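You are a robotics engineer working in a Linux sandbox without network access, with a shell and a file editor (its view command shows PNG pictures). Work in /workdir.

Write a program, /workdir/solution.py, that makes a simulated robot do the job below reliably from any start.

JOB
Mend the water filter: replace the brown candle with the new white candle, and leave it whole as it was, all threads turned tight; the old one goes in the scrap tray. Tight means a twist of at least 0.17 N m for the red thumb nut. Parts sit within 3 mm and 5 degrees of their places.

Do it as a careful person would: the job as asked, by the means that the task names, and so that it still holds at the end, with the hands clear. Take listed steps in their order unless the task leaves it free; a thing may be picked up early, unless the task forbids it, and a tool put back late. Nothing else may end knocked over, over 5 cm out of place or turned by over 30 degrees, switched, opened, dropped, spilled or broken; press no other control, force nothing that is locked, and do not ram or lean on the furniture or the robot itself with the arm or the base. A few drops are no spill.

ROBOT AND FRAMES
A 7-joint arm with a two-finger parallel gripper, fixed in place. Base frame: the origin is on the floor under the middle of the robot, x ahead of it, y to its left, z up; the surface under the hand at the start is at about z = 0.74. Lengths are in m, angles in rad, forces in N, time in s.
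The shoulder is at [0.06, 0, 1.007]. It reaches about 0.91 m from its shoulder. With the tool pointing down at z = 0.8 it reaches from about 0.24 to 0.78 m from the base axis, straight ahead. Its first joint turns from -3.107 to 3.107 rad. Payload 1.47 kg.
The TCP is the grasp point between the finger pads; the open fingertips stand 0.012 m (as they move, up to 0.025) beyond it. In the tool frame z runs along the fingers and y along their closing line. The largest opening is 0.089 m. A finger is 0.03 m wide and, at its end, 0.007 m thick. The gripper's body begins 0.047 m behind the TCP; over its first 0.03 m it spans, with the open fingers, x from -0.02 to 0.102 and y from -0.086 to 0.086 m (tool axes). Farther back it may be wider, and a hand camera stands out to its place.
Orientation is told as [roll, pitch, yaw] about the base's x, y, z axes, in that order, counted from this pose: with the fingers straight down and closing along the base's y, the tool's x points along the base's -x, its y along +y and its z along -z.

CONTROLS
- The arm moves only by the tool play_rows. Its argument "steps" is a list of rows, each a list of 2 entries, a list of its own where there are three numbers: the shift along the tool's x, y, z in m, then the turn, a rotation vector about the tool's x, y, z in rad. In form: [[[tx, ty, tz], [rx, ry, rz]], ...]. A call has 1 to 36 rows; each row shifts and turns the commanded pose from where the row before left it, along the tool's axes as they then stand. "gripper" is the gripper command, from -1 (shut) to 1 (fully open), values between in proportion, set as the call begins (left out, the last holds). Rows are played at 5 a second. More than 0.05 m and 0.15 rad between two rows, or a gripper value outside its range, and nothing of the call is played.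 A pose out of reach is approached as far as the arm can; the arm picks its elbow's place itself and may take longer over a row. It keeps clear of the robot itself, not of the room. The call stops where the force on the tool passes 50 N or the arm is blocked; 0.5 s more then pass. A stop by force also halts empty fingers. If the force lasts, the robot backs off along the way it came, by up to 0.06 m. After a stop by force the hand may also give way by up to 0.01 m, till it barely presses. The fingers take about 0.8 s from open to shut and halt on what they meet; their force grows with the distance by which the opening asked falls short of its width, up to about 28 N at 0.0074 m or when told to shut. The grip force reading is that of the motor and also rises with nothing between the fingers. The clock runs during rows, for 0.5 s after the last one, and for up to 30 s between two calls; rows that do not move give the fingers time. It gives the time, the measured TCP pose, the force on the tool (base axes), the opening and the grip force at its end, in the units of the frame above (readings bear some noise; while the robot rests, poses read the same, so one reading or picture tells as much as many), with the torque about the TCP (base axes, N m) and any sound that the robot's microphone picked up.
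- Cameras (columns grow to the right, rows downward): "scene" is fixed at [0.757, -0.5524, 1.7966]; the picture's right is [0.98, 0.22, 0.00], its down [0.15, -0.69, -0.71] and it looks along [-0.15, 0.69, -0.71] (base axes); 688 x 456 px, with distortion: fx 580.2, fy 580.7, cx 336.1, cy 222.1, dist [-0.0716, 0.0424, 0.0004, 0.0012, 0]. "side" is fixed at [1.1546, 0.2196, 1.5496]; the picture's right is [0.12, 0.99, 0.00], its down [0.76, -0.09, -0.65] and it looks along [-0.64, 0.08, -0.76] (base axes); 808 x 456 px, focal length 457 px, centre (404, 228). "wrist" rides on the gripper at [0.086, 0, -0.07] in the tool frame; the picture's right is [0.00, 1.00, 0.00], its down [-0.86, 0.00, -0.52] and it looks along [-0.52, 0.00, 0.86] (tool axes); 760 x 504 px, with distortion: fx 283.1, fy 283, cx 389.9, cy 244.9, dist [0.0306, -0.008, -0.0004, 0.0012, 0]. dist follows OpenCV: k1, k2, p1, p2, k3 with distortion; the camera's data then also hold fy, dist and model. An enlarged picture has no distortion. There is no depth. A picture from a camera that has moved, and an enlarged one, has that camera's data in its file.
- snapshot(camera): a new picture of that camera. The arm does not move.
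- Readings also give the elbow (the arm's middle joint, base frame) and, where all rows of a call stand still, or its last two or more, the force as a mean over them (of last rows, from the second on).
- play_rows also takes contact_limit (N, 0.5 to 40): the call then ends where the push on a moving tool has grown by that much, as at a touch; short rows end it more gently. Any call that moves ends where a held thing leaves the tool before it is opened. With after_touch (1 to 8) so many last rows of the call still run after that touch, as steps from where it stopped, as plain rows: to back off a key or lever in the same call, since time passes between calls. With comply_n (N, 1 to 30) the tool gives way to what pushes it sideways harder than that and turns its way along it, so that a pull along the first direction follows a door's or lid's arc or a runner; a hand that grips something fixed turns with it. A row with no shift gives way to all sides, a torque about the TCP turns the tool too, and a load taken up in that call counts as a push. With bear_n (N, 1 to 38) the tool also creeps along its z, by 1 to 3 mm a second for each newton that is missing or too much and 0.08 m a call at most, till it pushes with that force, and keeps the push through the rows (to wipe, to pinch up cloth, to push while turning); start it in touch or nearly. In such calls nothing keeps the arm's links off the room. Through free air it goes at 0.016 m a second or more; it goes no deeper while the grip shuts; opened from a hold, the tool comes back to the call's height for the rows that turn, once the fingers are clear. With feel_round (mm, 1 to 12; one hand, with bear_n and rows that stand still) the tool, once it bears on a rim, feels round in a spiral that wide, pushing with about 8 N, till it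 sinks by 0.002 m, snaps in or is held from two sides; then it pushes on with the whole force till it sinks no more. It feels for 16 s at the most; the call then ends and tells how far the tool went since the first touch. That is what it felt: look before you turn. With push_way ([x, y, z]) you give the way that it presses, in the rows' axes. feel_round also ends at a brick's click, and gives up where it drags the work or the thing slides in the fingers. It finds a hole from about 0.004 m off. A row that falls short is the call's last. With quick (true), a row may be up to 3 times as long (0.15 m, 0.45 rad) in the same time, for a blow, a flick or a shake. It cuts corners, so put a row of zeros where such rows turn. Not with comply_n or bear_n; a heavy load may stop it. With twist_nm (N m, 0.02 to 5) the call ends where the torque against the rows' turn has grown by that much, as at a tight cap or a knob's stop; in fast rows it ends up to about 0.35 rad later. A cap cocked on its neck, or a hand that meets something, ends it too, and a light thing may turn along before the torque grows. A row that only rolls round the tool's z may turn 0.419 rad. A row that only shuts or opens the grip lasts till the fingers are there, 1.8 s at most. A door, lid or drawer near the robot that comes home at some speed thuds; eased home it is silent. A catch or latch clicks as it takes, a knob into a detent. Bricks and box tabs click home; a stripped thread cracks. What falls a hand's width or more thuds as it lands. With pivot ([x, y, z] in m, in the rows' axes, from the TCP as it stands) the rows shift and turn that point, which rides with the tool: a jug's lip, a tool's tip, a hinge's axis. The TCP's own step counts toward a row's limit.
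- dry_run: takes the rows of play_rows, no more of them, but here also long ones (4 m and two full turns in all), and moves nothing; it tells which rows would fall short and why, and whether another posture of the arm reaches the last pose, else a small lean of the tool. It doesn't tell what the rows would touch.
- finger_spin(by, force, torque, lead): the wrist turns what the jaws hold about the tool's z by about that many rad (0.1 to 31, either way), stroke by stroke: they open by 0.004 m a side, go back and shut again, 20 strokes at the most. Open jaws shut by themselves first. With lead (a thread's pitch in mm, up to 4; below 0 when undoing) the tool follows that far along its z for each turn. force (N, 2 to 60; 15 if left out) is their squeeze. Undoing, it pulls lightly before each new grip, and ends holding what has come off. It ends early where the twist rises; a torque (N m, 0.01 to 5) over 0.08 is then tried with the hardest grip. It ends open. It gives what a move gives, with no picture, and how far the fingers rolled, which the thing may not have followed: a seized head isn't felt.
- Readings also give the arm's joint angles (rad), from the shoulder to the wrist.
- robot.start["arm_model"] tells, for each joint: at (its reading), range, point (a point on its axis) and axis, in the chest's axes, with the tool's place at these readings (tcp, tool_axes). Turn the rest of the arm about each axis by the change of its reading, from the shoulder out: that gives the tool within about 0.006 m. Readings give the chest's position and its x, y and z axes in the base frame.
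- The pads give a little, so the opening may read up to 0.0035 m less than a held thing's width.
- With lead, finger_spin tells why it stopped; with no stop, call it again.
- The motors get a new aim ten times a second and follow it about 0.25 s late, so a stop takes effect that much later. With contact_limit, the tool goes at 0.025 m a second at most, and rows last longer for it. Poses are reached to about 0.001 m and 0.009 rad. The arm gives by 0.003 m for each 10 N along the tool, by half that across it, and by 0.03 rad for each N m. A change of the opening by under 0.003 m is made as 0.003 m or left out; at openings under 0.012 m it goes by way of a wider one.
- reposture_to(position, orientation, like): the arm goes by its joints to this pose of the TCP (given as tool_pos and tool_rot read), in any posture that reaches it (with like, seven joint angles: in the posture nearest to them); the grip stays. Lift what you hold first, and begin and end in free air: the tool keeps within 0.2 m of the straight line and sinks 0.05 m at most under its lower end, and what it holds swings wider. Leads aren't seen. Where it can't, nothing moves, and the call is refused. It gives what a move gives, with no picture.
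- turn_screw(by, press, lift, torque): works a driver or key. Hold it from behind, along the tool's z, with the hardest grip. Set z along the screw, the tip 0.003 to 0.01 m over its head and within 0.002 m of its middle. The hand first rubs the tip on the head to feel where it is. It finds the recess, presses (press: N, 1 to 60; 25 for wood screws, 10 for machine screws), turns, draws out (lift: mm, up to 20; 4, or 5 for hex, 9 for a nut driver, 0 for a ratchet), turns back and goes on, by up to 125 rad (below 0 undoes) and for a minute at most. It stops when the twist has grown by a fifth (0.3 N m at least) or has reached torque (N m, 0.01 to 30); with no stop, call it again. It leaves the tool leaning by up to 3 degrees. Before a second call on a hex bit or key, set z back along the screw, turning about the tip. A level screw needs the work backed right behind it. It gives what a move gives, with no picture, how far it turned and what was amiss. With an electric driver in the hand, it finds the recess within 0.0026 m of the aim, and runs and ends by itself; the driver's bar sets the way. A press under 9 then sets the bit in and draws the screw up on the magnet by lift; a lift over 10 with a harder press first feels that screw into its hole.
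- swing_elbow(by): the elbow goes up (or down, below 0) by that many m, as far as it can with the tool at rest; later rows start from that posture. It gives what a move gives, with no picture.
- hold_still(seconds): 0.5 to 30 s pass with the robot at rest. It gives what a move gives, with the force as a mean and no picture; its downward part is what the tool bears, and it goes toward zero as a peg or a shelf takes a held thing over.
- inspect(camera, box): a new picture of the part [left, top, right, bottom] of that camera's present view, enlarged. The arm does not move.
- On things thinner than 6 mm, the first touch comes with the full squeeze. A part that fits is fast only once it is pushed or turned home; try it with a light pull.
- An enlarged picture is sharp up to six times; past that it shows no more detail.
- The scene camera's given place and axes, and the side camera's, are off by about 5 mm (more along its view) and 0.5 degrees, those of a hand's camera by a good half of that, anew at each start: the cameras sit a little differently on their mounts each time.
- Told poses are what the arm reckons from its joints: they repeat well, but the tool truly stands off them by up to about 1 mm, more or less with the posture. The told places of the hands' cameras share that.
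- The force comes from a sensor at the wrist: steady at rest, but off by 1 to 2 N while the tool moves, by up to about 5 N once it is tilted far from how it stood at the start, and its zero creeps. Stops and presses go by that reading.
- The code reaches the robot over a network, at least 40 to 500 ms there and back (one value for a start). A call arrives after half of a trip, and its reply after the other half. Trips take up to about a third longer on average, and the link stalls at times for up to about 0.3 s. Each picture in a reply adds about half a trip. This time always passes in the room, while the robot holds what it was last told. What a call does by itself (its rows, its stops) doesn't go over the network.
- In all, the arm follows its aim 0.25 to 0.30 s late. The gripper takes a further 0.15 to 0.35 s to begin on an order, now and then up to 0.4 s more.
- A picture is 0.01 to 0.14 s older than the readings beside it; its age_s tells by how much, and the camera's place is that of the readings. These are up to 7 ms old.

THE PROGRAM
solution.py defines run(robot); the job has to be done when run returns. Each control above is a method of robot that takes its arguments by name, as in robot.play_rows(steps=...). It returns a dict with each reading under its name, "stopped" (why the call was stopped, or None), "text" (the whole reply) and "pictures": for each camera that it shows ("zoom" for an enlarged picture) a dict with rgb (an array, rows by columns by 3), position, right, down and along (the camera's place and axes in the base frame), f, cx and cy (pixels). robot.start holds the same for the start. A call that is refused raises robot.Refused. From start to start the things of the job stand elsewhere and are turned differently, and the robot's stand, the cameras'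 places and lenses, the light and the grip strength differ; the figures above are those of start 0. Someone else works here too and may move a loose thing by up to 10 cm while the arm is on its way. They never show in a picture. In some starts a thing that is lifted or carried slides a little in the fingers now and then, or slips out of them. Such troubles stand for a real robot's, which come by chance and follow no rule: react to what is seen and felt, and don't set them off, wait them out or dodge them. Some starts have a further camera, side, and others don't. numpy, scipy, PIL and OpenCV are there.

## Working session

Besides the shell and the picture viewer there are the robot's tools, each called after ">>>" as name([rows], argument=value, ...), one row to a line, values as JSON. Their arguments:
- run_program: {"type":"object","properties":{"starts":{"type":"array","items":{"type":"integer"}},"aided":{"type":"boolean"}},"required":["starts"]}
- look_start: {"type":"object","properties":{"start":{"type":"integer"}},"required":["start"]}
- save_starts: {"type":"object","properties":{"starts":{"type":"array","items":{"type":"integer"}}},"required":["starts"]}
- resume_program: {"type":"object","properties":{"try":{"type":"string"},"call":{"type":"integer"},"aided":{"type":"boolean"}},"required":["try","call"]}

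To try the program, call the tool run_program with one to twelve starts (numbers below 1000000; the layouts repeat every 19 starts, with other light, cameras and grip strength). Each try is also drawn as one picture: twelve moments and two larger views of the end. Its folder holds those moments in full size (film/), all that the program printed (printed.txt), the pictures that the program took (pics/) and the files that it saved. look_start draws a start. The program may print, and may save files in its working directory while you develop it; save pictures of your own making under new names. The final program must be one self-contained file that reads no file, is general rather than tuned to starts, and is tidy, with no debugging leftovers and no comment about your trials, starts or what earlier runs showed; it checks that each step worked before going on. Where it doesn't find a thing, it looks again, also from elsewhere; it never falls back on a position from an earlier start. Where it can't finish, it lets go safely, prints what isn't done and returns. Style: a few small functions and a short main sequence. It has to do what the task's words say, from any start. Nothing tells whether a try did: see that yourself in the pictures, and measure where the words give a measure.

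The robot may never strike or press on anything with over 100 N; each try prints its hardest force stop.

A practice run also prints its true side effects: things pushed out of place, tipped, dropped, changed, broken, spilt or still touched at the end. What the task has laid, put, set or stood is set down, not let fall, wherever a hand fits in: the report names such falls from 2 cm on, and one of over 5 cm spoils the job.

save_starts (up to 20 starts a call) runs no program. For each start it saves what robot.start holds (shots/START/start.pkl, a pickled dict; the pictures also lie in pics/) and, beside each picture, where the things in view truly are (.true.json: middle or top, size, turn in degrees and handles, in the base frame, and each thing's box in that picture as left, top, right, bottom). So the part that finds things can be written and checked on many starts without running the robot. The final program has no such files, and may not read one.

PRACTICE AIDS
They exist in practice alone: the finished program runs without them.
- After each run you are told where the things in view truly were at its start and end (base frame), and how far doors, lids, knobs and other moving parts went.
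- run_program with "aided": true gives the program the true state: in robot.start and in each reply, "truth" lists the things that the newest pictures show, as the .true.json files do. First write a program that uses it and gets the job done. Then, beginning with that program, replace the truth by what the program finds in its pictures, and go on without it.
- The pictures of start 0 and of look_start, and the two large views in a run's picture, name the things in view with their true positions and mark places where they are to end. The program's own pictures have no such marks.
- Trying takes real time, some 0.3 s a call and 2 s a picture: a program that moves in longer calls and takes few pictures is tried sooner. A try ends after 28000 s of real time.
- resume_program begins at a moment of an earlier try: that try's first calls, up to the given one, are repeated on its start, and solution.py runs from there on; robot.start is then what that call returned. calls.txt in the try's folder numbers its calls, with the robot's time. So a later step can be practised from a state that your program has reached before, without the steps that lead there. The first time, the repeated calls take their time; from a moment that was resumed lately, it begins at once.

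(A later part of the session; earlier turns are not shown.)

>>> run_program(starts=[19,20,21,22,23,24,25,26,27,28], aided=true)

```text
start 19: the program ran to its end; ended at 503 s after 249 calls; force stops 0; side effects: wf clogged was dropped, not set down; picture: runs/023_start19/film.png
truly, at the start (base frame, m): filter base middle [0.61, 0.288, 0.814], turned -49.0 degrees; white candle middle [0.502, 0.402, 0.78], turned -48.0 degrees; filter housing middle [0.616, 0.293, 0.821], turned -49.0 degrees; red thumb nut middle [0.586, 0.328, 0.88], turned -49.0 degrees; red thumb nut middle [0.646, 0.258, 0.88], turned -49.0 degrees; brown candle middle [0.616, 0.293, 0.81], turned -49.0 degrees; scrap tray top [0.789, 0.212, 0.744], turned -29.0 degrees; milk powder sachet middle [0.536, 0.212, 0.748], turned -50.0 degrees
truly, at the end (base frame, m): filter base middle [0.61, 0.288, 0.814], turned -49.0 degrees; white candle middle [0.502, 0.402, 0.78], turned -48.0 degrees; filter housing middle [0.652, 0.131, 0.791], turned -79.0 degrees; red thumb nut middle [0.491, 0.283, 0.747], turned 175.0 degrees; red thumb nut middle [0.436, 0.379, 0.747], turned 178.0 degrees; brown candle middle [0.798, 0.39, 0.758], turned -135.0 degrees; scrap tray top [0.789, 0.212, 0.744], turned -29.0 degrees; can of kidney beans middle [0.867, 0.459, 0.908], turned 65.0 degrees; scrap tray middle [0.789, 0.212, 0.751], turned -29.0 degrees; milk powder sachet middle [0.536, 0.211, 0.748], turned -49.0 degrees; water filter leaflet middle [0.569, 0.584, 0.883], turned -44.0 degrees; locking tab middle [0.87, 0.567, 1.001], turned to -0.0 degrees (shut 0.0, open 90.0); tall cardboard box middle [0.929, 0.505, 0.885], turned -45.0 degrees; locking tongue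 middle [0.861, 0.575, 1.017], turned to -6.0 degrees (shut 0.0, open 60.0); peanut bag middle [0.946, 0.523, 0.902], turned -45.0 degrees; crank cap middle [0.986, 0.28, 0.747], turned 38.0 degrees
truly, parts that move: locking tongue turns from 0 (shut) to 60 (open) degrees: -6 at the start, -6 to -6 on the way, -6 at the end; locking tab turns from 0 (shut) to 90 (open) degrees: -0 at the start, -0 to -0 on the way, -0 at the end; cardboard box lid turns from 0 (shut) to 180 (open) degrees: 179.5 at the start, 179.5 to 179.5 on the way, 179.5 at the end; tuck flap turns from 0 (shut) to 90 (open) degrees: 3 at the start, 3 to 3 on the way, 3 at the end; lamp shade turns from -50 (shut) to 40 (open) degrees: 0 at the start, 0 to 0 on the way, 0 at the end
373 The housing: injected slip. Trying again.
476 The brown candle: injected slip. Trying again.
494 Stopped: the arm does not reach where the brown candle is or has to go

start 20: the program ran to its end; ended at 1313 s after 642 calls; force stops 0; side effects: wf nut0 on the floor; picture: runs/023_start20/film.png
truly, at the start (base frame, m): filter base middle [0.566, 0.185, 0.814], turned -42.0 degrees; white candle middle [0.488, 0.342, 0.78], turned -69.0 degrees; filter housing middle [0.572, 0.191, 0.821], turned -42.0 degrees; red thumb nut middle [0.537, 0.221, 0.88], turned -42.0 degrees; red thumb nut middle [0.606, 0.16, 0.88], turned -42.0 degrees; brown candle middle [0.572, 0.191, 0.81], turned -42.0 degrees; scrap tray top [0.748, 0.056, 0.744], turned -22.0 degrees; lamp shade middle [0.363, 0.736, 0.979], turned to 0.0 degrees (shut -50.0, open 40.0); water filter leaflet middle [0.549, 0.518, 0.883], turned -42.0 degrees; lamp gooseneck middle [0.301, 0.77, 0.967], turned to -0.0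 degrees (shut -70.0, open 70.0); lamp neck middle [0.253, 0.801, 0.913], turned to 0.2 degrees (shut -35.0, open 30.0)
truly, at the end (base frame, m): filter base middle [0.566, 0.185, 0.814], turned -42.0 degrees; white candle middle [0.571, 0.191, 0.81], turned -39.0 degrees; filter housing middle [0.571, 0.19, 0.821], turned 139.0 degrees; red thumb nut middle [0.48, -0.064, 0.007], turned 177.0 degrees; red thumb nut middle [0.537, 0.221, 0.886], turned 57.0 degrees; brown candle middle [0.749, 0.057, 0.784], turned -42.0 degrees; scrap tray top [0.748, 0.056, 0.744], turned -22.0 degrees; lamp shade middle [0.363, 0.736, 0.979], turned to 0.0 degrees (shut -50.0, open 40.0); lamp gooseneck middle [0.301, 0.77, 0.967], turned to -0.0 degrees (shut -70.0, open 70.0); water filter leaflet middle [0.549, 0.518, 0.883], turned -42.0 degrees; lamp neck middle [0.253, 0.801, 0.913], turned to 0.2 degrees (shut -35.0, open 30.0)
truly, parts that move: lamp shade turns from -50 (shut) to 40 (open) degrees: 0 at the start, 0 to 0 on the way, 0 at the end; lamp gooseneck turns from -70 (shut) to 70 (open) degrees: -0 at the start, -0 to -0 on the way, -0 at the end; lamp neck turns from -35 (shut) to 30 (open) degrees: 0.2 at the start, 0.2 to 0.2 on the way, 0.2 at the end; locking tongue turns from 0 (shut) to 60 (open) degrees: -6 at the start, -6 to -6 on the way, -6 at the end; locking tab turns from 0 (shut) to 90 (open) degrees: -0 at the start, -0 to -0 on the way, -0 at the end; cardboard box lid turns from 0 (shut) to 180 (open) degrees: 179.5 at the start, 179.5 to 179.5 on the way, 179.5 at the end; tuck flap turns from 0 (shut) to 90 (open) degrees: 3 at the start, 3 to 3 on the way, 3 at the end; lamp button slides from 0 (shut) to 3 (open) mm: -0 at the start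, -0 to -0 on the way, -0 at the end
509 The white candle: injected slip. Trying again.
647 The housing: injected slip. Trying again.
835 The left nut: injected slip. Trying again.
980 The left nut: it slipped in the fingers. Trying again.
1308 Stopped: the right nut is nowhere to be seen. Not done: put on the rig

start 21: the program ran to its end; ended at 549 s after 308 calls; force stops 0; side effects: none; picture: runs/023_start21/film.png
truly, at the start (base frame, m): filter base middle [0.615, 0.326, 0.814], turned -45.0 degrees; white candle middle [0.477, 0.384, 0.78], turned -47.0 degrees; filter housing middle [0.621, 0.331, 0.821], turned -45.0 degrees; red thumb nut middle [0.588, 0.364, 0.88], turned -45.0 degrees; red thumb nut middle [0.653, 0.299, 0.88], turned -45.0 degrees; brown candle middle [0.621, 0.331, 0.81], turned -45.0 degrees; scrap tray top [0.727, 0.224, 0.744], turned -44.0 degrees
truly, at the end (base frame, m): filter base middle [0.615, 0.325, 0.814], turned -44.0 degrees; white candle middle [0.476, 0.384, 0.78], turned -51.0 degrees; filter housing middle [0.438, 0.481, 0.791], turned -45.0 degrees; red thumb nut middle [0.473, 0.316, 0.747], turned -119.0 degrees; red thumb nut middle [0.596, 0.204, 0.747], turned 34.0 degrees; brown candle middle [0.728, 0.224, 0.784], turned 74.0 degrees; scrap tray top [0.727, 0.224, 0.744], turned -44.0 degrees; milk powder sachet middle [0.513, 0.244, 0.748], turned -57.0 degrees; scrap tray middle [0.727, 0.224, 0.751], turned -44.0 degrees; can of kidney beans middle [0.831, 0.494, 0.908], turned 65.0 degrees; water filter leaflet middle [0.55, 0.624, 0.883], turned -45.0 degrees; locking tab middle [0.834, 0.602, 1.001], turned to -0.0 degrees (shut 0.0, open 90.0); tall cardboard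 box middle [0.894, 0.54, 0.885], turned -45.0 degrees; locking tongue middle [0.826, 0.611, 1.017], turned to -6.0 degrees (shut 0.0, open 60.0); peanut bag middle [0.911, 0.559, 0.902], turned -45.0 degrees; crank cap middle [0.951, 0.315, 0.747], turned 38.0 degrees
truly, parts that move: locking tongue turns from 0 (shut) to 60 (open) degrees: -6 at the start, -6 to -6 on the way, -6 at the end; locking tab turns from 0 (shut) to 90 (open) degrees: -0 at the start, -0 to -0 on the way, -0 at the end; cardboard box lid turns from 0 (shut) to 180 (open) degrees: 179.5 at the start, 179.5 to 179.5 on the way, 179.5 at the end; tuck flap turns from 0 (shut) to 90 (open) degrees: 3 at the start, 3 to 3 on the way, 3 at the end; lamp shade turns from -50 (shut) to 40 (open) degrees: 0 at the start, 0 to 0 on the way, 0 at the end; lamp gooseneck turns from -70 (shut) to 70 (open) degrees: -0 at the start, -0 to -0 on the way, -0 at the end
300 The right nut: injected slip. Trying again.
428 The brown candle: injected slip. Trying again.
519 The white candle: injected slip. Trying again.
538 Stopped: the arm does not reach where the white candle is or has to go

start 22: the program ran to its end; ended at 943 s after 486 calls; force stops 0; side effects: wf nut1 on the floor; wf bowl was dropped, not set down; wf candle was dropped, not set down; wf clogged was dropped, not set down; picture: runs/023_start22/film.png
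truly, at the start (base frame, m): filter base middle [0.575, 0.162, 0.814], turned -45.0 degrees; white candle middle [0.469, 0.345, 0.78], turned -18.0 degrees; filter housing middle [0.581, 0.167, 0.821], turned -45.0 degrees; red thumb nut middle [0.549, 0.2, 0.88], turned -45.0 degrees; red thumb nut middle [0.613, 0.134, 0.88], turned -45.0 degrees; brown candle middle [0.581, 0.167, 0.81], turned -45.0 degrees; scrap tray top [0.742, 0.034, 0.744], turned -44.0 degrees; lamp shade middle [0.327, 0.701, 0.979], turned to 0.0 degrees (shut -50.0, open 40.0); lamp gooseneck middle [0.265, 0.735, 0.967], turned to -0.0 degrees (shut -70.0, open 70.0); water filter leaflet middle [0.517, 0.479, 0.883], turned -47.0 degrees; lamp neck middle [0.217, 0.765, 0.913], turned to 0.2 degrees (shut -35.0, open 30.0)
truly, at the end (base frame, m): filter base middle [0.575, 0.162, 0.814], turned -45.0 degrees; white candle middle [0.58, 0.167, 0.81], turned -3.0 degrees; filter housing middle [0.581, 0.167, 0.821], turned 135.0 degrees; red thumb nut middle [0.548, 0.2, 0.886], turned 179.0 degrees; red thumb nut middle [0.481, -0.184, 0.012], turned 166.0 degrees; brown candle middle [0.743, 0.028, 0.762], turned -137.0 degrees; scrap tray top [0.742, 0.034, 0.744], turned -44.0 degrees; lamp shade middle [0.327, 0.701, 0.978], turned to 0.1 degrees (shut -50.0, open 40.0); lamp gooseneck middle [0.265, 0.735, 0.967], turned to 0.0 degrees (shut -70.0, open 70.0); lamp neck middle [0.217, 0.765, 0.913], turned to 0.2 degrees (shut -35.0, open 30.0); water filter leaflet middle [0.533, 0.491, 0.883], turned -44.0 degrees; lamp button middle [0.19, 0.718, 0.766], slid to -0.0 (shut 0.0, open 0.003)
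truly, parts that move: lamp shade turns from -50 (shut) to 40 (open) degrees: 0 at the start, 0 to 0.1 on the way, 0.1 at the end; lamp gooseneck turns from -70 (shut) to 70 (open) degrees: -0 at the start, -0 to -0 on the way, 0 at the end; lamp neck turns from -35 (shut) to 30 (open) degrees: 0.2 at the start, 0.2 to 0.2 on the way, 0.2 at the end; locking tongue turns from 0 (shut) to 60 (open) degrees: -6 at the start, -6 to -6 on the way, -6 at the end; locking tab turns from 0 (shut) to 90 (open) degrees: -0 at the start, -0 to -0 on the way, -0 at the end; cardboard box lid turns from 0 (shut) to 180 (open) degrees: 179.5 at the start, 179.5 to 179.5 on the way, 179.5 at the end; tuck flap turns from 0 (shut) to 90 (open) degrees: 3 at the start, 3 to 3 on the way, 3 at the end; lamp button slides from 0 (shut) to 3 (open) mm: -0 at the start, -0 to -0 on the way, -0 at the end
360 The housing: injected slip. Trying again.
456 The brown candle: injected slip. Trying again.
580 The white candle: injected slip. Trying again.
734 The housing: injected slip. Trying again.
939 Stopped: the right nut is nowhere to be seen. Not done: put on the rig

start 23: the program ran to its end; ended at 728 s after 367 calls; force stops 0; side effects: none; picture: runs/023_start23/film.png
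truly, at the start (base frame, m): filter base middle [0.465, 0.294, 0.814], turned -41.0 degrees; white candle middle [0.375, 0.466, 0.78], turned -22.0 degrees; filter housing middle [0.47, 0.299, 0.821], turned -41.0 degrees; red thumb nut middle [0.435, 0.33, 0.88], turned -41.0 degrees; red thumb nut middle [0.504, 0.269, 0.88], turned -41.0 degrees; brown candle middle [0.47, 0.299, 0.81], turned -41.0 degrees; scrap tray top [0.667, 0.252, 0.744], turned -30.0 degrees; milk powder sachet middle [0.403, 0.208, 0.748], turned -42.0 degrees; scrap tray middle [0.667, 0.252, 0.751], turned -30.0 degrees; can of kidney beans middle [0.761, 0.494, 0.908], turned 65.0 degrees
truly, at the end (base frame, m): filter base middle [0.465, 0.293, 0.814], turned -41.0 degrees; white candle middle [0.375, 0.466, 0.78], turned -26.0 degrees; filter housing middle [0.33, 0.375, 0.791], turned -42.0 degrees; red thumb nut middle [0.573, 0.348, 0.747], turned 34.0 degrees; red thumb nut middle [0.569, 0.176, 0.747], turned 63.0 degrees; brown candle middle [0.667, 0.253, 0.784], turned 111.0 degrees; scrap tray top [0.667, 0.252, 0.744], turned -30.0 degrees; milk powder sachet middle [0.402, 0.207, 0.748], turned -41.0 degrees; scrap tray middle [0.667, 0.252, 0.751], turned -30.0 degrees; water filter leaflet middle [0.481, 0.629, 0.883], turned -46.0 degrees; can of kidney beans middle [0.761, 0.494, 0.908], turned 65.0 degrees; locking tab middle [0.763, 0.602, 1.001], turned to -0.0 degrees (shut 0.0, open 90.0); locking tongue middle [0.755, 0.611, 1.017], turned to -6.0 degrees (shut 0.0, open 60.0); tall cardboard box middle [0.823, 0.54, 0.885], turned -45.0 degrees; peanut bag middle [0.84, 0.559, 0.902], turned -45.0 degrees; crank cap middle [0.88, 0.315, 0.747], turned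 38.0 degrees
truly, parts that move: locking tongue turns from 0 (shut) to 60 (open) degrees: -6 at the start, -6 to -6 on the way, -6 at the end; locking tab turns from 0 (shut) to 90 (open) degrees: -0 at the start, -0 to -0 on the way, -0 at the end; cardboard box lid turns from 0 (shut) to 180 (open) degrees: 179.5 at the start, 179.5 to 179.5 on the way, 179.5 at the end; tuck flap turns from 0 (shut) to 90 (open) degrees: 3 at the start, 3 to 3 on the way, 3 at the end; lamp shade turns from -50 (shut) to 40 (open) degrees: 0 at the start, 0 to 0 on the way, 0 at the end
388 The brown candle: injected slip. Trying again.
481 The white candle: injected slip. Trying again.
524 The white candle: the hand met something on its way down. Trying again
558 The white candle: the hand met something on its way down. Trying again
580 The white candle: the hand met something on its way down. Trying again
604 The white candle: the hand met something on its way down. Trying again
627 The white candle: the hand met something on its way down. Trying again
646 The white candle: the hand met something on its way down. Trying again
670 The white candle: the hand met something on its way down. Trying again
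698 The white candle: the hand met something on its way down. Trying again
721 The white candle: the hand met something on its way down. Trying again
726 Stopped: the white candle would not go to its place. Not done: put on

start 24: the program ran to its end; ended at 872 s after 433 calls; force stops 0; side effects: wf clogged was dropped, not set down; picture: runs/023_start24/film.png
truly, at the start (base frame, m): filter base middle [0.529, 0.314, 0.814], turned -37.0 degrees; white candle middle [0.382, 0.466, 0.78], turned -55.0 degrees; filter housing middle [0.534, 0.32, 0.821], turned -37.0 degrees; red thumb nut middle [0.497, 0.347, 0.88], turned -37.0 degrees; red thumb nut middle [0.571, 0.292, 0.88], turned -37.0 degrees; brown candle middle [0.534, 0.32, 0.81], turned -37.0 degrees; scrap tray top [0.657, 0.215, 0.744], turned -45.0 degrees; milk powder sachet middle [0.474, 0.223, 0.748], turned -37.0 degrees; scrap tray middle [0.657, 0.215, 0.751], turned -45.0 degrees
truly, at the end (base frame, m): filter base middle [0.529, 0.314, 0.814], turned -37.0 degrees; white candle middle [0.383, 0.466, 0.78], turned -56.0 degrees; filter housing middle [0.385, 0.289, 0.791], turned -36.0 degrees; red thumb nut middle [0.458, 0.428, 0.747], turned -19.0 degrees; red thumb nut middle [0.316, 0.492, 0.747], turned -173.0 degrees; brown candle middle [0.627, 0.198, 0.771], turned 83.0 degrees; scrap tray top [0.654, 0.216, 0.744], turned -45.0 degrees; milk powder sachet middle [0.474, 0.223, 0.748], turned -37.0 degrees; scrap tray middle [0.654, 0.216, 0.751], turned -45.0 degrees; water filter leaflet middle [0.455, 0.659, 0.883], turned -44.0 degrees
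truly, parts that move: locking tongue turns from 0 (shut) to 60 (open) degrees: -6 at the start, -6 to -6 on the way, -6 at the end; locking tab turns from 0 (shut) to 90 (open) degrees: -0 at the start, -0 to -0 on the way, -0 at the end; cardboard box lid turns from 0 (shut) to 180 (open) degrees: 179.5 at the start, 179.5 to 179.5 on the way, 179.5 at the end; tuck flap turns from 0 (shut) to 90 (open) degrees: 3 at the start, 3 to 3 on the way, 3 at the end; lamp shade turns from -50 (shut) to 40 (open) degrees: 0 at the start, 0 to 0 on the way, 0 at the end; lamp gooseneck turns from -70 (shut) to 70 (open) degrees: -0 at the start, -0 to -0 on the way, -0 at the end; lamp button slides from 0 (shut) to 3 (open) mm: -0 at the start, -0 to -0 on the way, -0 at the end
347 The housing: injected slip. Trying again.
434 The brown candle: injected slip. Trying again.
485 The white candle: injected slip. Trying again.
524 The white candle: the hand met something on its way down. Trying again
580 The white candle: the hand met something on its way down. Trying again
615 The white candle: the hand met something on its way down. Trying again
634 The white candle: the hand met something on its way down. Trying again
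659 The white candle: the hand met something on its way down. Trying again
720 The white candle: the hand met something on its way down. Trying again
773 The white candle: the hand met something on its way down. Trying again
807 The white candle: the hand met something on its way down. Trying again
865 The white candle: the hand met something on its way down. Trying again
869 Stopped: the white candle would not go to its place. Not done: put on

start 25: the program ran to its end; ended at 1029 s after 592 calls; force stops 0; side effects: none; picture: runs/023_start25/film.png
truly, at the start (base frame, m): filter base middle [0.463, -0.245, 0.814], turned -84.0 degrees; white candle middle [0.488, -0.047, 0.78], turned -84.0 degrees; filter housing middle [0.47, -0.244, 0.821], turned -84.0 degrees; red thumb nut middle [0.466, -0.198, 0.88], turned -84.0 degrees; red thumb nut middle [0.475, -0.29, 0.88], turned -84.0 degrees; brown candle middle [0.47, -0.244, 0.81], turned -84.0 degrees; scrap tray top [0.486, -0.418, 0.744], turned -79.0 degrees; water filter leaflet middle [0.653, 0.013, 0.883], turned -85.0 degrees; milk powder sachet middle [0.358, -0.265, 0.748], turned -85.0 degrees; can of kidney beans middle [0.787, -0.289, 0.908], turned 20.0 degrees; locking tongue middle [0.865, -0.203, 1.017], turned to -6.0 degrees (shut 0.0, open 60.0); locking tab middle [0.865, -0.215, 1.001], turned to -0.0 degrees (shut 0.0, open 90.0); scrap tray middle [0.486, -0.418, 0.751], turned -79.0 degrees
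truly, at the end (base frame, m): filter base middle [0.449, -0.236, 0.814], turned -91.0 degrees; white candle middle [0.456, -0.236, 0.81], turned -85.0 degrees; filter housing middle [0.456, -0.236, 0.821], turned 89.0 degrees; red thumb nut middle [0.457, -0.19, 0.886], turned 55.0 degrees; red thumb nut middle [0.455, -0.282, 0.886], turned -35.0 degrees; brown candle middle [0.486, -0.418, 0.784], turned 74.0 degrees; scrap tray top [0.486, -0.418, 0.744], turned -79.0 degrees; milk powder sachet middle [0.349, -0.265, 0.748], turned -75.0 degrees; scrap tray middle [0.486, -0.418, 0.751], turned -79.0 degrees; water filter leaflet middle [0.653, 0.013, 0.883], turned -85.0 degrees; can of kidney beans middle [0.787, -0.289, 0.908], turned 20.0 degrees; trail meal pouch middle [0.845, -0.301, 0.838], turned -90.0 degrees; locking tab middle [0.865, -0.215, 1.001], turned to -0.0 degrees (shut 0.0, open 90.0); tall cardboard box middle [0.863, -0.301, 0.885], turned -90.0 degrees; locking tongue middle [0.865, -0.203, 1.017], turned to -6.0 degrees (shut 0.0, open 60.0); crank cap middle [0.745, -0.5, 0.747], turned -8.0 degrees
truly, parts that move: locking tongue turns from 0 (shut) to 60 (open) degrees: -6 at the start, -6 to -6 on the way, -6 at the end; locking tab turns from 0 (shut) to 90 (open) degrees: -0 at the start, -0 to -0 on the way, -0 at the end; cardboard box lid turns from 0 (shut) to 180 (open) degrees: 179.5 at the start, 179.5 to 179.5 on the way, 179.5 at the end; tuck flap turns from 0 (shut) to 90 (open) degrees: 3 at the start, 3 to 3 on the way, 3 at the end; lamp shade turns from -50 (shut) to 40 (open) degrees: 0 at the start, 0 to 0 on the way, 0 at the end; lamp gooseneck turns from -70 (shut) to 70 (open) degrees: -0 at the start,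 -0 to -0 on the way, -0 at the end; lamp neck turns from -35 (shut) to 30 (open) degrees: 0.2 at the start, 0.2 to 0.2 on the way, 0.2 at the end
297 The right nut: injected slip. Trying again.
335 The right nut: it slipped in the fingers. Trying again.
417 The housing: injected slip. Trying again.
506 The brown candle: injected slip. Trying again.
644 The housing: injected slip. Trying again.
744 The left nut: injected slip. Trying again.
838 The right nut: injected slip. Trying again.
1026 Stopped: test ends. Not done: run down the left nut, run down the righ

start 26: the program ran to its end; ended at 1224 s after 660 calls; force stops 0; side effects: none; picture: runs/023_start26/film.png
truly, at the start (base frame, m): filter base middle [0.434, 0.272, 0.814], turned -59.0 degrees; white candle middle [0.365, 0.391, 0.78], turned -44.0 degrees; filter housing middle [0.44, 0.276, 0.821], turned -59.0 degrees; red thumb nut middle [0.417, 0.315, 0.88], turned -59.0 degrees; red thumb nut middle [0.464, 0.236, 0.88], turned -59.0 degrees; brown candle middle [0.44, 0.276, 0.81], turned -59.0 degrees; scrap tray top [0.573, 0.157, 0.744], turned -50.0 degrees; milk powder sachet middle [0.348, 0.209, 0.748], turned -59.0 degrees; scrap tray middle [0.573, 0.157, 0.751], turned -50.0 degrees
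truly, at the end (base frame, m): filter base middle [0.433, 0.271, 0.814], turned -59.0 degrees; white candle middle [0.439, 0.275, 0.81], turned 53.0 degrees; filter housing middle [0.44, 0.274, 0.821], turned 121.0 degrees; red thumb nut middle [0.416, 0.314, 0.886], turned -176.0 degrees; red thumb nut middle [0.463, 0.235, 0.886], turned 150.0 degrees; brown candle middle [0.573, 0.159, 0.784], turned 91.0 degrees; scrap tray top [0.573, 0.157, 0.744], turned -50.0 degrees; milk powder sachet middle [0.347, 0.208, 0.748], turned -59.0 degrees; scrap tray middle [0.573, 0.157, 0.751], turned -50.0 degrees; water filter leaflet middle [0.424, 0.592, 0.883], turned -48.0 degrees; can of kidney beans middle [0.735, 0.465, 0.908], turned 65.0 degrees; locking tab middle [0.741, 0.575, 1.001], turned to -0.0 degrees (shut 0.0, open 90.0); locking tongue middle [0.732, 0.584, 1.017], turned to -6.0 degrees (shut 0.0, open 60.0); tall cardboard box middle [0.8, 0.513, 0.885], turned -45.0 degrees
truly, parts that move: locking tongue turns from 0 (shut) to 60 (open) degrees: -6 at the start, -6 to -6 on the way, -6 at the end; locking tab turns from 0 (shut) to 90 (open) degrees: -0 at the start, -0 to -0 on the way, -0 at the end; cardboard box lid turns from 0 (shut) to 180 (open) degrees: 179.5 at the start, 179.5 to 180 on the way, 180 at the end; tuck flap turns from 0 (shut) to 90 (open) degrees: 3 at the start, 3 to 3 on the way, 3 at the end; lamp shade turns from -50 (shut) to 40 (open) degrees: 0 at the start, 0 to 0 on the way, 0 at the end; lamp gooseneck turns from -70 (shut) to 70 (open) degrees: 0 at the start, 0 to 0 on the way, 0 at the end; lamp neck turns from -35 (shut) to 30 (open) degrees: 0.2 at the start, 0.2 to 0.2 on the way, 0.2 at the end; lamp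 button slides from 0 (shut) to 3 (open) mm: -0 at the start, -0 to -0 on the way, -0 at the end
363 The housing: injected slip. Trying again.
463 The brown candle: injected slip. Trying again.
563 The white candle: injected slip. Trying again.
728 The housing: injected slip. Trying again.
760 The housing: it is no longer where it was. Trying again.
794 The housing: the hand met something on its way down. Trying again.
917 The left nut: injected slip. Trying again.
1221 Stopped: test ends. Not done: run down the left nut, run down the righ

start 27: the program ran to its end; ended at 511 s after 257 calls; force stops 0; side effects: wf bowl on the floor; picture: runs/023_start27/film.png
truly, at the start (base frame, m): filter base middle [0.562, 0.274, 0.814], turned -39.0 degrees; white candle middle [0.465, 0.39, 0.78], turned -21.0 degrees; filter housing middle [0.567, 0.28, 0.821], turned -39.0 degrees; red thumb nut middle [0.531, 0.309, 0.88], turned -39.0 degrees; red thumb nut middle [0.602, 0.251, 0.88], turned -39.0 degrees; brown candle middle [0.567, 0.28, 0.81], turned -39.0 degrees; scrap tray top [0.692, 0.13, 0.744], turned -42.0 degrees; water filter leaflet middle [0.55, 0.566, 0.883], turned -45.0 degrees; lamp shade middle [0.363, 0.806, 0.979], turned to 0.0 degrees (shut -50.0, open 40.0); lamp gooseneck middle [0.301, 0.841, 0.967], turned to -0.0 degrees (shut -70.0, open 70.0); milk powder sachet middle [0.503, 0.186, 0.748], turned -39.0 degrees
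truly, at the end (base frame, m): filter base middle [0.562, 0.274, 0.814], turned -39.0 degrees; white candle middle [0.465, 0.39, 0.78], turned -21.0 degrees; filter housing middle [0.263, -0.099, 0.035], turned 168.0 degrees; red thumb nut middle [0.319, 0.523, 0.747], turned -173.0 degrees; red thumb nut middle [0.422, 0.331, 0.747], turned -146.0 degrees; brown candle middle [0.567, 0.28, 0.81], turned -39.0 degrees; scrap tray top [0.692, 0.13, 0.744], turned -42.0 degrees; lamp shade middle [0.363, 0.806, 0.979], turned to 0.0 degrees (shut -50.0, open 40.0); water filter leaflet middle [0.55, 0.566, 0.883], turned -45.0 degrees; lamp gooseneck middle [0.301, 0.841, 0.967], turned to -0.0 degrees (shut -70.0, open 70.0)
truly, parts that move: lamp shade turns from -50 (shut) to 40 (open) degrees: 0 at the start, 0 to 0 on the way, 0 at the end; lamp gooseneck turns from -70 (shut) to 70 (open) degrees: -0 at the start, -0 to -0 on the way, -0 at the end; locking tongue turns from 0 (shut) to 60 (open) degrees: -6 at the start, -6 to -6 on the way, -6 at the end; locking tab turns from 0 (shut) to 90 (open) degrees: -0 at the start, -0 to -0 on the way, -0 at the end; cardboard box lid turns from 0 (shut) to 180 (open) degrees: 179.5 at the start, 179.5 to 179.5 on the way, 179.5 at the end; lamp button slides from 0 (shut) to 3 (open) mm: -0 at the start, -0 to -0 on the way, -0 at the end; lamp neck turns from -35 (shut) to 30 (open) degrees: 0.2 at the start, 0.2 to 0.2 on the way, 0.2 at the end
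357 The housing: injected slip. Trying again.
508 Stopped: the housing is nowhere to be seen. Not done: take off the hou

start 28: the program ran to its end; ended at 871 s after 511 calls; force stops 0; side effects: none; picture: runs/023_start28/film.png
truly, at the start (base frame, m): filter base middle [0.538, 0.328, 0.814], turned -43.0 degrees; white candle middle [0.436, 0.442, 0.78], turned -49.0 degrees; filter housing middle [0.543, 0.333, 0.821], turned -43.0 degrees; red thumb nut middle [0.509, 0.365, 0.88], turned -43.0 degrees; red thumb nut middle [0.577, 0.302, 0.88], turned -43.0 degrees; brown candle middle [0.543, 0.333, 0.81], turned -43.0 degrees; scrap tray top [0.625, 0.178, 0.744], turned -56.0 degrees; milk powder sachet middle [0.473, 0.243, 0.748], turned -43.0 degrees
truly, at the end (base frame, m): filter base middle [0.537, 0.326, 0.814], turned -41.0 degrees; white candle middle [0.542, 0.332, 0.81], turned -79.0 degrees; filter housing middle [0.542, 0.333, 0.821], turned 138.0 degrees; red thumb nut middle [0.508, 0.362, 0.886], turned -98.0 degrees; red thumb nut middle [0.577, 0.302, 0.886], turned 75.0 degrees; brown candle middle [0.625, 0.177, 0.784], turned 109.0 degrees; scrap tray top [0.625, 0.178, 0.744], turned -56.0 degrees; milk powder sachet middle [0.473, 0.242, 0.748], turned -43.0 degrees; scrap tray middle [0.625, 0.178, 0.751], turned -56.0 degrees; water filter leaflet middle [0.49, 0.641, 0.883], turned -39.0 degrees; can of kidney beans middle [0.831, 0.494, 0.908], turned 65.0 degrees; locking tab middle [0.834, 0.602, 1.001], turned to -0.0 degrees (shut 0.0, open 90.0); locking tongue middle [0.826, 0.611, 1.017], turned to -6.0 degrees (shut 0.0, open 60.0); trail meal pouch middle [0.881, 0.527, 0.838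], turned -45.0 degrees; tall cardboard box middle [0.894, 0.54, 0.885], turned -45.0 degrees; peanut bag middle [0.911, 0.559, 0.902], turned -45.0 degrees
truly, parts that move: locking tongue turns from 0 (shut) to 60 (open) degrees: -6 at the start, -6 to -6 on the way, -6 at the end; locking tab turns from 0 (shut) to 90 (open) degrees: -0 at the start, -0 to -0 on the way, -0 at the end; lamp shade turns from -50 (shut) to 40 (open) degrees: 0 at the start, 0 to 0 on the way, 0 at the end; lamp gooseneck turns from -70 (shut) to 70 (open) degrees: -0 at the start, -0 to -0 on the way, -0 at the end; cardboard box lid turns from 0 (shut) to 180 (open) degrees: 179.5 at the start, 179.5 to 179.5 on the way, 179.5 at the end; lamp button slides from 0 (shut) to 3 (open) mm: -0 at the start, -0 to -0 on the way, -0 at the end; lamp neck turns from -35 (shut) to 30 (open) degrees: 0.2 at the start, 0.2 to 0.2 on the way, 0.2 at the end
168 The left nut: injected slip. Trying again.
399 The housing: injected slip. Trying again.
483 The brown candle: injected slip. Trying again.
612 The housing: injected slip. Trying again.
705 The left nut: injected slip. Trying again.
867 Stopped: test ends. Not done: run down the left nut, run down the righ
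```

```bash
cd /workdir; cat > w/after.sh <<'E'
#!/bin/bash
# after.sh RUN PATTERN N
sed -n "/$2/,\$p" /workdir/runs/$1/log.txt | head -${3:-20} | cut -c1-${4:-190} | sed 's/  */ /g'; echo
E
chmod +x w/after.sh; w/after.sh 023_start21 'INJECT.*white' 16; w/after.sh 023_start23 'INJECT.*white' 34; w/after.sh 023_start24 'INJECT.*white' 16; grep -h INJECT runs/023*/log.txt | sed 's/  */ /g; s/red thumb nut/n/g' | cut -c1-170
```

```text
 428.3 INJECT lift brown candle [0.619, 0.3295, 0.9218] [('white candle', [0.477, 0.384, 0.78], 0), ('brown candle', [0.62, 0.331, 0.81], 0)]
 428.3 PRINT The brown candle: injected slip. Trying again.
 428.3 back_off 
 432.6 search brown candle 
 441.6 best blue+brown 168 4.8s 0.70 (0.6196 0.3307 0.7698 y-0.45 t0.00) d032
 441.6 best blue+brown 165 3.8s 0.70 (0.6195 0.3307 0.7698 y-0.23 t0.00) d033
 441.6 best blue+brown 3 0.2s 0.70 (0.6195 0.3307 0.7698 y-0.78 t0.00) d034
 441.6 true brown candle [-0.5 -0.3 -0.2] tilt 0 0
 441.6 pick brown candle 
 441.6 choose 72 0.0s cost 0.005 [0.62 0.331 0.845] [-3.4 0. 0. ]
 457.2 fit blue+brown 0.65 (0.6196 0.3306 0.7704 y-0.78 t0.00) d [ 0.1 -0. 0.6] d035
 457.2 true brown candle [-0.4 -0.4 0.4] tilt 0 0
 471.1 scrap (-0.0002 0.0000 -0.0755 y2.61 t0.00)
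 475.6 fit black 0.71 (0.7266 0.2245 0.7400 y2.38 t0.00) d [0.1 0. 0. ] d036
 475.6 true tray [-0.4 0.5 -0.5] tilt 0 0
 475.6 best blue+brown 9 0.2s 0.74 (-0.0006 -0.0002 -0.0764 y2.59 t0.02) d037

 387.6 INJECT lift brown candle [0.4694, 0.2996, 0.8907] [('white candle', [0.375, 0.466, 0.78], 0), ('brown candle', [0.47, 0.3, 0.81], 0)]
 387.6 PRINT The brown candle: injected slip. Trying again.
 387.6 back_off 
 392.7 search brown candle 
 401.6 best blue+brown 155 4.4s 0.70 (0.4697 0.2996 0.7696 y0.40 t0.00) d028
 401.6 best blue+brown 152 3.5s 0.71 (0.4695 0.2995 0.7695 y-0.18 t0.00) d029
 401.6 best blue+brown 3 0.2s 0.71 (0.4695 0.2995 0.7696 y-0.73 t0.00) d030
 401.6 true brown candle [-0.5 -0.5 -0.4] tilt 0 0
 401.6 pick brown candle 
 401.6 choose 72 0.0s cost 0.005 [0.47 0.3 0.845] [-3.35 0. 0. ]
 417.4 fit blue+brown 0.65 (0.4696 0.2994 0.7704 y-0.73 t0.00) d [ 0.1 -0.1 0.9] d031
 417.4 true brown candle [-0.4 -0.6 0.4] tilt 0 0
 431.2 scrap (-0.0003 0.0000 -0.0742 y2.62 t0.00)
 435.9 fit black 0.72 (0.6666 0.2530 0.7400 y2.61 t0.00) d [-0.7 0.2 0. ] d032
 435.9 true tray [-0.4 1. -0.5] tilt 0 0
 435.9 best blue+brown 9 0.2s 0.75 (0.0006 -0.0005 -0.0819 y2.61 t0.00) d033
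 435.9 true brown candle [ 0.4 -0.4 -0. ] tilt 0 0
 435.9 choose 192 0.1s cost 0.035 [0.666 0.254 0.826] [-0.73 -0. 0. ]
 448.3 . 7 3 [0.6666, 0.2544, 0.827] j7 -1.84 F [0.6, -0.2, 0.4] T -0.01 o 0.0351 27.7 stopped in row 6: the force on the tool changed by
 448.3 release (0.0006 -0.0005 -0.0819 y2.61 t0.00)
 453.4 fit blue+brown 0.90 (0.6665 0.2541 0.7450 y1.90 t0.00) d [-0.5 1. 0. ] d034
 453.4 true brown candle [-0.5 1.1 1. ] tilt 0 0
 453.4 CALL 245
 453.4 put_on white candle 
 457.5 fit blue+white 0.90 (0.3741 0.4662 0.7400 y-0.17 t0.00) d [ 0.3 -0.3 0. ] d035
 457.5 true white candle [-0.9 0.2 0. ] tilt 0 0
 457.5 pick white candle 
 457.5 choose 72 0.0s cost 0.001 [0.374 0.466 0.815] [-1.26 0. 0. ]
 463.6 fit blue+white 0.88 (0.3743 0.4661 0.7400 y-0.13 t0.00) d [ 0.3 -0.1 0. ] d036
 463.6 true white candle [-0.7 0.1 0. ] tilt 0 0
 481.2 INJECT lift white candle [0.3746, 0.4667, 0.8912] [('white candle', [0.375, 0.466, 0.78], 0), ('brown candle', [0.667, 0.253, 0.784], 0)]
 481.2 PRINT The white candle: injected slip. Trying again.
 481.2 back_off 
 486.1 search white candle 

 434.3 INJECT carry brown candle [0.5885, 0.2739, 0.9819] [('white candle', [0.382, 0.466, 0.78], 0), ('brown candle', [0.627, 0.198, 0.771], 109)]
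 434.3 PRINT The brown candle: injected slip. Trying again.
 434.3 back_off 
 437.5 search brown candle 
 441.1 best blue+brown 20 0.3s 0.69 (0.5996 0.1863 0.7583 y1.89 t1.57) d032
 452.9 best blue+brown 75 2.2s 0.96 (0.5903 0.1925 0.7825 y1.72 t1.90) d033
 452.9 best blue+brown 72 1.8s 0.43 (0.5889 0.1882 0.7645 y1.82 t1.57) d034
 452.9 best blue+brown 3 0.0s 0.00 (0.5333 0.3213 0.7700 y-0.65 t0.00) d035
 452.9 true brown candle [ 0.6 1. -3.9] tilt 109 109
 452.9 CALL 251
 452.9 put_on white candle 
 460.2 fit blue+white 0.82 (0.3816 0.4670 0.7400 y-0.11 t0.00) d [ 0. -0.1 0. ] d036
 460.2 true white candle [-0.4 1. 0. ] tilt 0 0
 460.2 pick white candle 
 460.2 choose 72 0.0s cost 0.002 [0.382 0.467 0.815] [-1.44 0. 0. ]
 467.1 fit blue+white 0.85 (0.3819 0.4667 0.7400 y-0.09 t0.00) d [ 0.4 -0.4 0. ] d037

 373.0 INJECT lift housing [0.6164, 0.2942, 0.9721] [('filter housing', [0.615, 0.292, 0.829], 3)]
 476.1 INJECT carry brown candle [0.6385, 0.2685, 0.9819] [('white candle', [0.502, 0.402, 0.78], 0), ('brown candle', [0.798, 0.39, 0.758], 90)]
 509.0 INJECT lift white candle [0.4874, 0.3425, 0.9101] [('white candle', [0.488, 0.342, 0.78], 0), ('brown candle', [0.749, 0.057, 0.784], 0)]
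 647.4 INJECT carry housing [0.4853, 0.232, 0.9986] [('filter housing', [0.504, 0.352, 0.768], 90)]
 835.1 INJECT lift left nut [0.6149, 0.0569, 0.8647] [('n', [0.48, -0.064, 0.007], 180), ('n', [0.36, 0.455, 0.752], 90)]
 300.5 INJECT lift right nut [0.6529, 0.2984, 0.9273] [('n', [0.473, 0.316, 0.747], 0), ('n', [0.653, 0.298, 0.886], 0), ('peanut bag', [0.911, 0.559, 0.902], 0)]
 428.3 INJECT lift brown candle [0.619, 0.3295, 0.9218] [('white candle', [0.477, 0.384, 0.78], 0), ('brown candle', [0.62, 0.331, 0.81], 0)]
 519.0 INJECT lift white candle [0.4754, 0.3841, 0.8689] [('white candle', [0.476, 0.384, 0.78], 0), ('brown candle', [0.728, 0.224, 0.784], 0)]
 360.3 INJECT lift housing [0.5804, 0.167, 0.9977] [('filter housing', [0.581, 0.167, 0.821], 0)]
 456.5 INJECT carry brown candle [0.6784, 0.0827, 0.9834] [('white candle', [0.469, 0.345, 0.78], 0), ('brown candle', [0.627, 0.033, 0.758], 90)]
 580.1 INJECT carry white candle [0.4222, 0.308, 0.9824] [('white candle', [0.421, 0.336, 0.758], 90), ('brown candle', [0.743, 0.028, 0.762], 90)]
 734.1 INJECT lift housing [0.4406, 0.2454, 0.9047] [('filter housing', [0.441, 0.244, 0.791], 0)]
 387.6 INJECT lift brown candle [0.4694, 0.2996, 0.8907] [('white candle', [0.375, 0.466, 0.78], 0), ('brown candle', [0.47, 0.3, 0.81], 0)]
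 481.2 INJECT lift white candle [0.3746, 0.4667, 0.8912] [('white candle', [0.375, 0.466, 0.78], 0), ('brown candle', [0.667, 0.253, 0.784], 0)]
 347.4 INJECT lift housing [0.5335, 0.32, 0.9274] [('filter housing', [0.534, 0.321, 0.821], 0)]
 434.3 INJECT carry brown candle [0.5885, 0.2739, 0.9819] [('white candle', [0.382, 0.466, 0.78], 0), ('brown candle', [0.627, 0.198, 0.771], 109)]
 485.1 INJECT lift white candle [0.3827, 0.4666, 0.9201] [('white candle', [0.383, 0.466, 0.78], 0), ('brown candle', [0.627, 0.198, 0.771], 109)]
 296.8 INJECT lift right nut [0.4738, -0.2895, 0.928] [('n', [0.429, -0.102, 0.747], 0), ('n', [0.475, -0.29, 0.886], 0)]
 417.1 INJECT lift housing [0.4567, -0.2365, 0.987] [('filter housing', [0.457, -0.238, 0.828], 3)]
 506.1 INJECT lift brown candle [0.456, -0.2367, 0.9461] [('white candle', [0.488, -0.047, 0.78], 0), ('brown candle', [0.457, -0.236, 0.81], 0)]
 643.5 INJECT lift housing [0.6017, -0.295, 0.9705] [('filter housing', [0.604, -0.292, 0.791], 0)]
 743.8 INJECT lift left nut [0.4284, -0.1029, 0.8513] [('n', [0.428, -0.102, 0.747], 0), ('n', [0.529, -0.115, 0.747], 0)]
 838.2 INJECT lift right nut [0.5269, -0.1159, 0.8332] [('n', [0.457, -0.19, 0.886], 0), ('n', [0.462, -0.113, 0.747], 180), ('peanut bag', [0.889, -0.3, 0.902], 0)]
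 363.2 INJECT lift housing [0.4394, 0.2763, 0.9304] [('filter housing', [0.44, 0.276, 0.821], 0)]
 463.1 INJECT lift brown candle [0.4389, 0.2759, 0.9375] [('white candle', [0.365, 0.391, 0.78], 0), ('brown candle', [0.44, 0.276, 0.81], 0)]
 562.9 INJECT lift white candle [0.3642, 0.3916, 0.9763] [('white candle', [0.287, 0.339, 0.758], 90), ('brown candle', [0.573, 0.159, 0.784], 0)]
 727.8 INJECT lift housing [0.5796, 0.3166, 0.9277] [('filter housing', [0.58, 0.317, 0.791], 0)]
 916.8 INJECT lift left nut [0.28, 0.4744, 0.8398] [('n', [0.246, 0.435, 0.747], 180), ('n', [0.313, 0.299, 0.747], 0)]
 357.4 INJECT carry housing [0.4735, 0.3617, 0.9988] [('filter housing', [0.261, -0.1, 0.035], 81)]
 168.2 INJECT lift left nut [0.5095, 0.3646, 0.9259] [('n', [0.509, 0.365, 0.886], 0), ('n', [0.577, 0.302, 0.88], 0), ('peanut bag', [0.911, 0.559, 0.902], 0)]
 399.4 INJECT lift housing [0.5433, 0.3318, 0.9504] [('filter housing', [0.543, 0.332, 0.821], 0)]
 483.1 INJECT lift brown candle [0.5421, 0.3328, 0.891] [('white candle', [0.436, 0.442, 0.78], 0), ('brown candle', [0.543, 0.332, 0.81], 0)]
 612.4 INJECT lift housing [0.3422, 0.467, 0.9841] [('filter housing', [0.342, 0.467, 0.791], 0)]
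 705.4 INJECT lift left nut [0.3969, 0.3812, 0.8562] [('n', [0.389, 0.337, 0.752], 90), ('n', [0.419, 0.304, 0.747], 0)]
```

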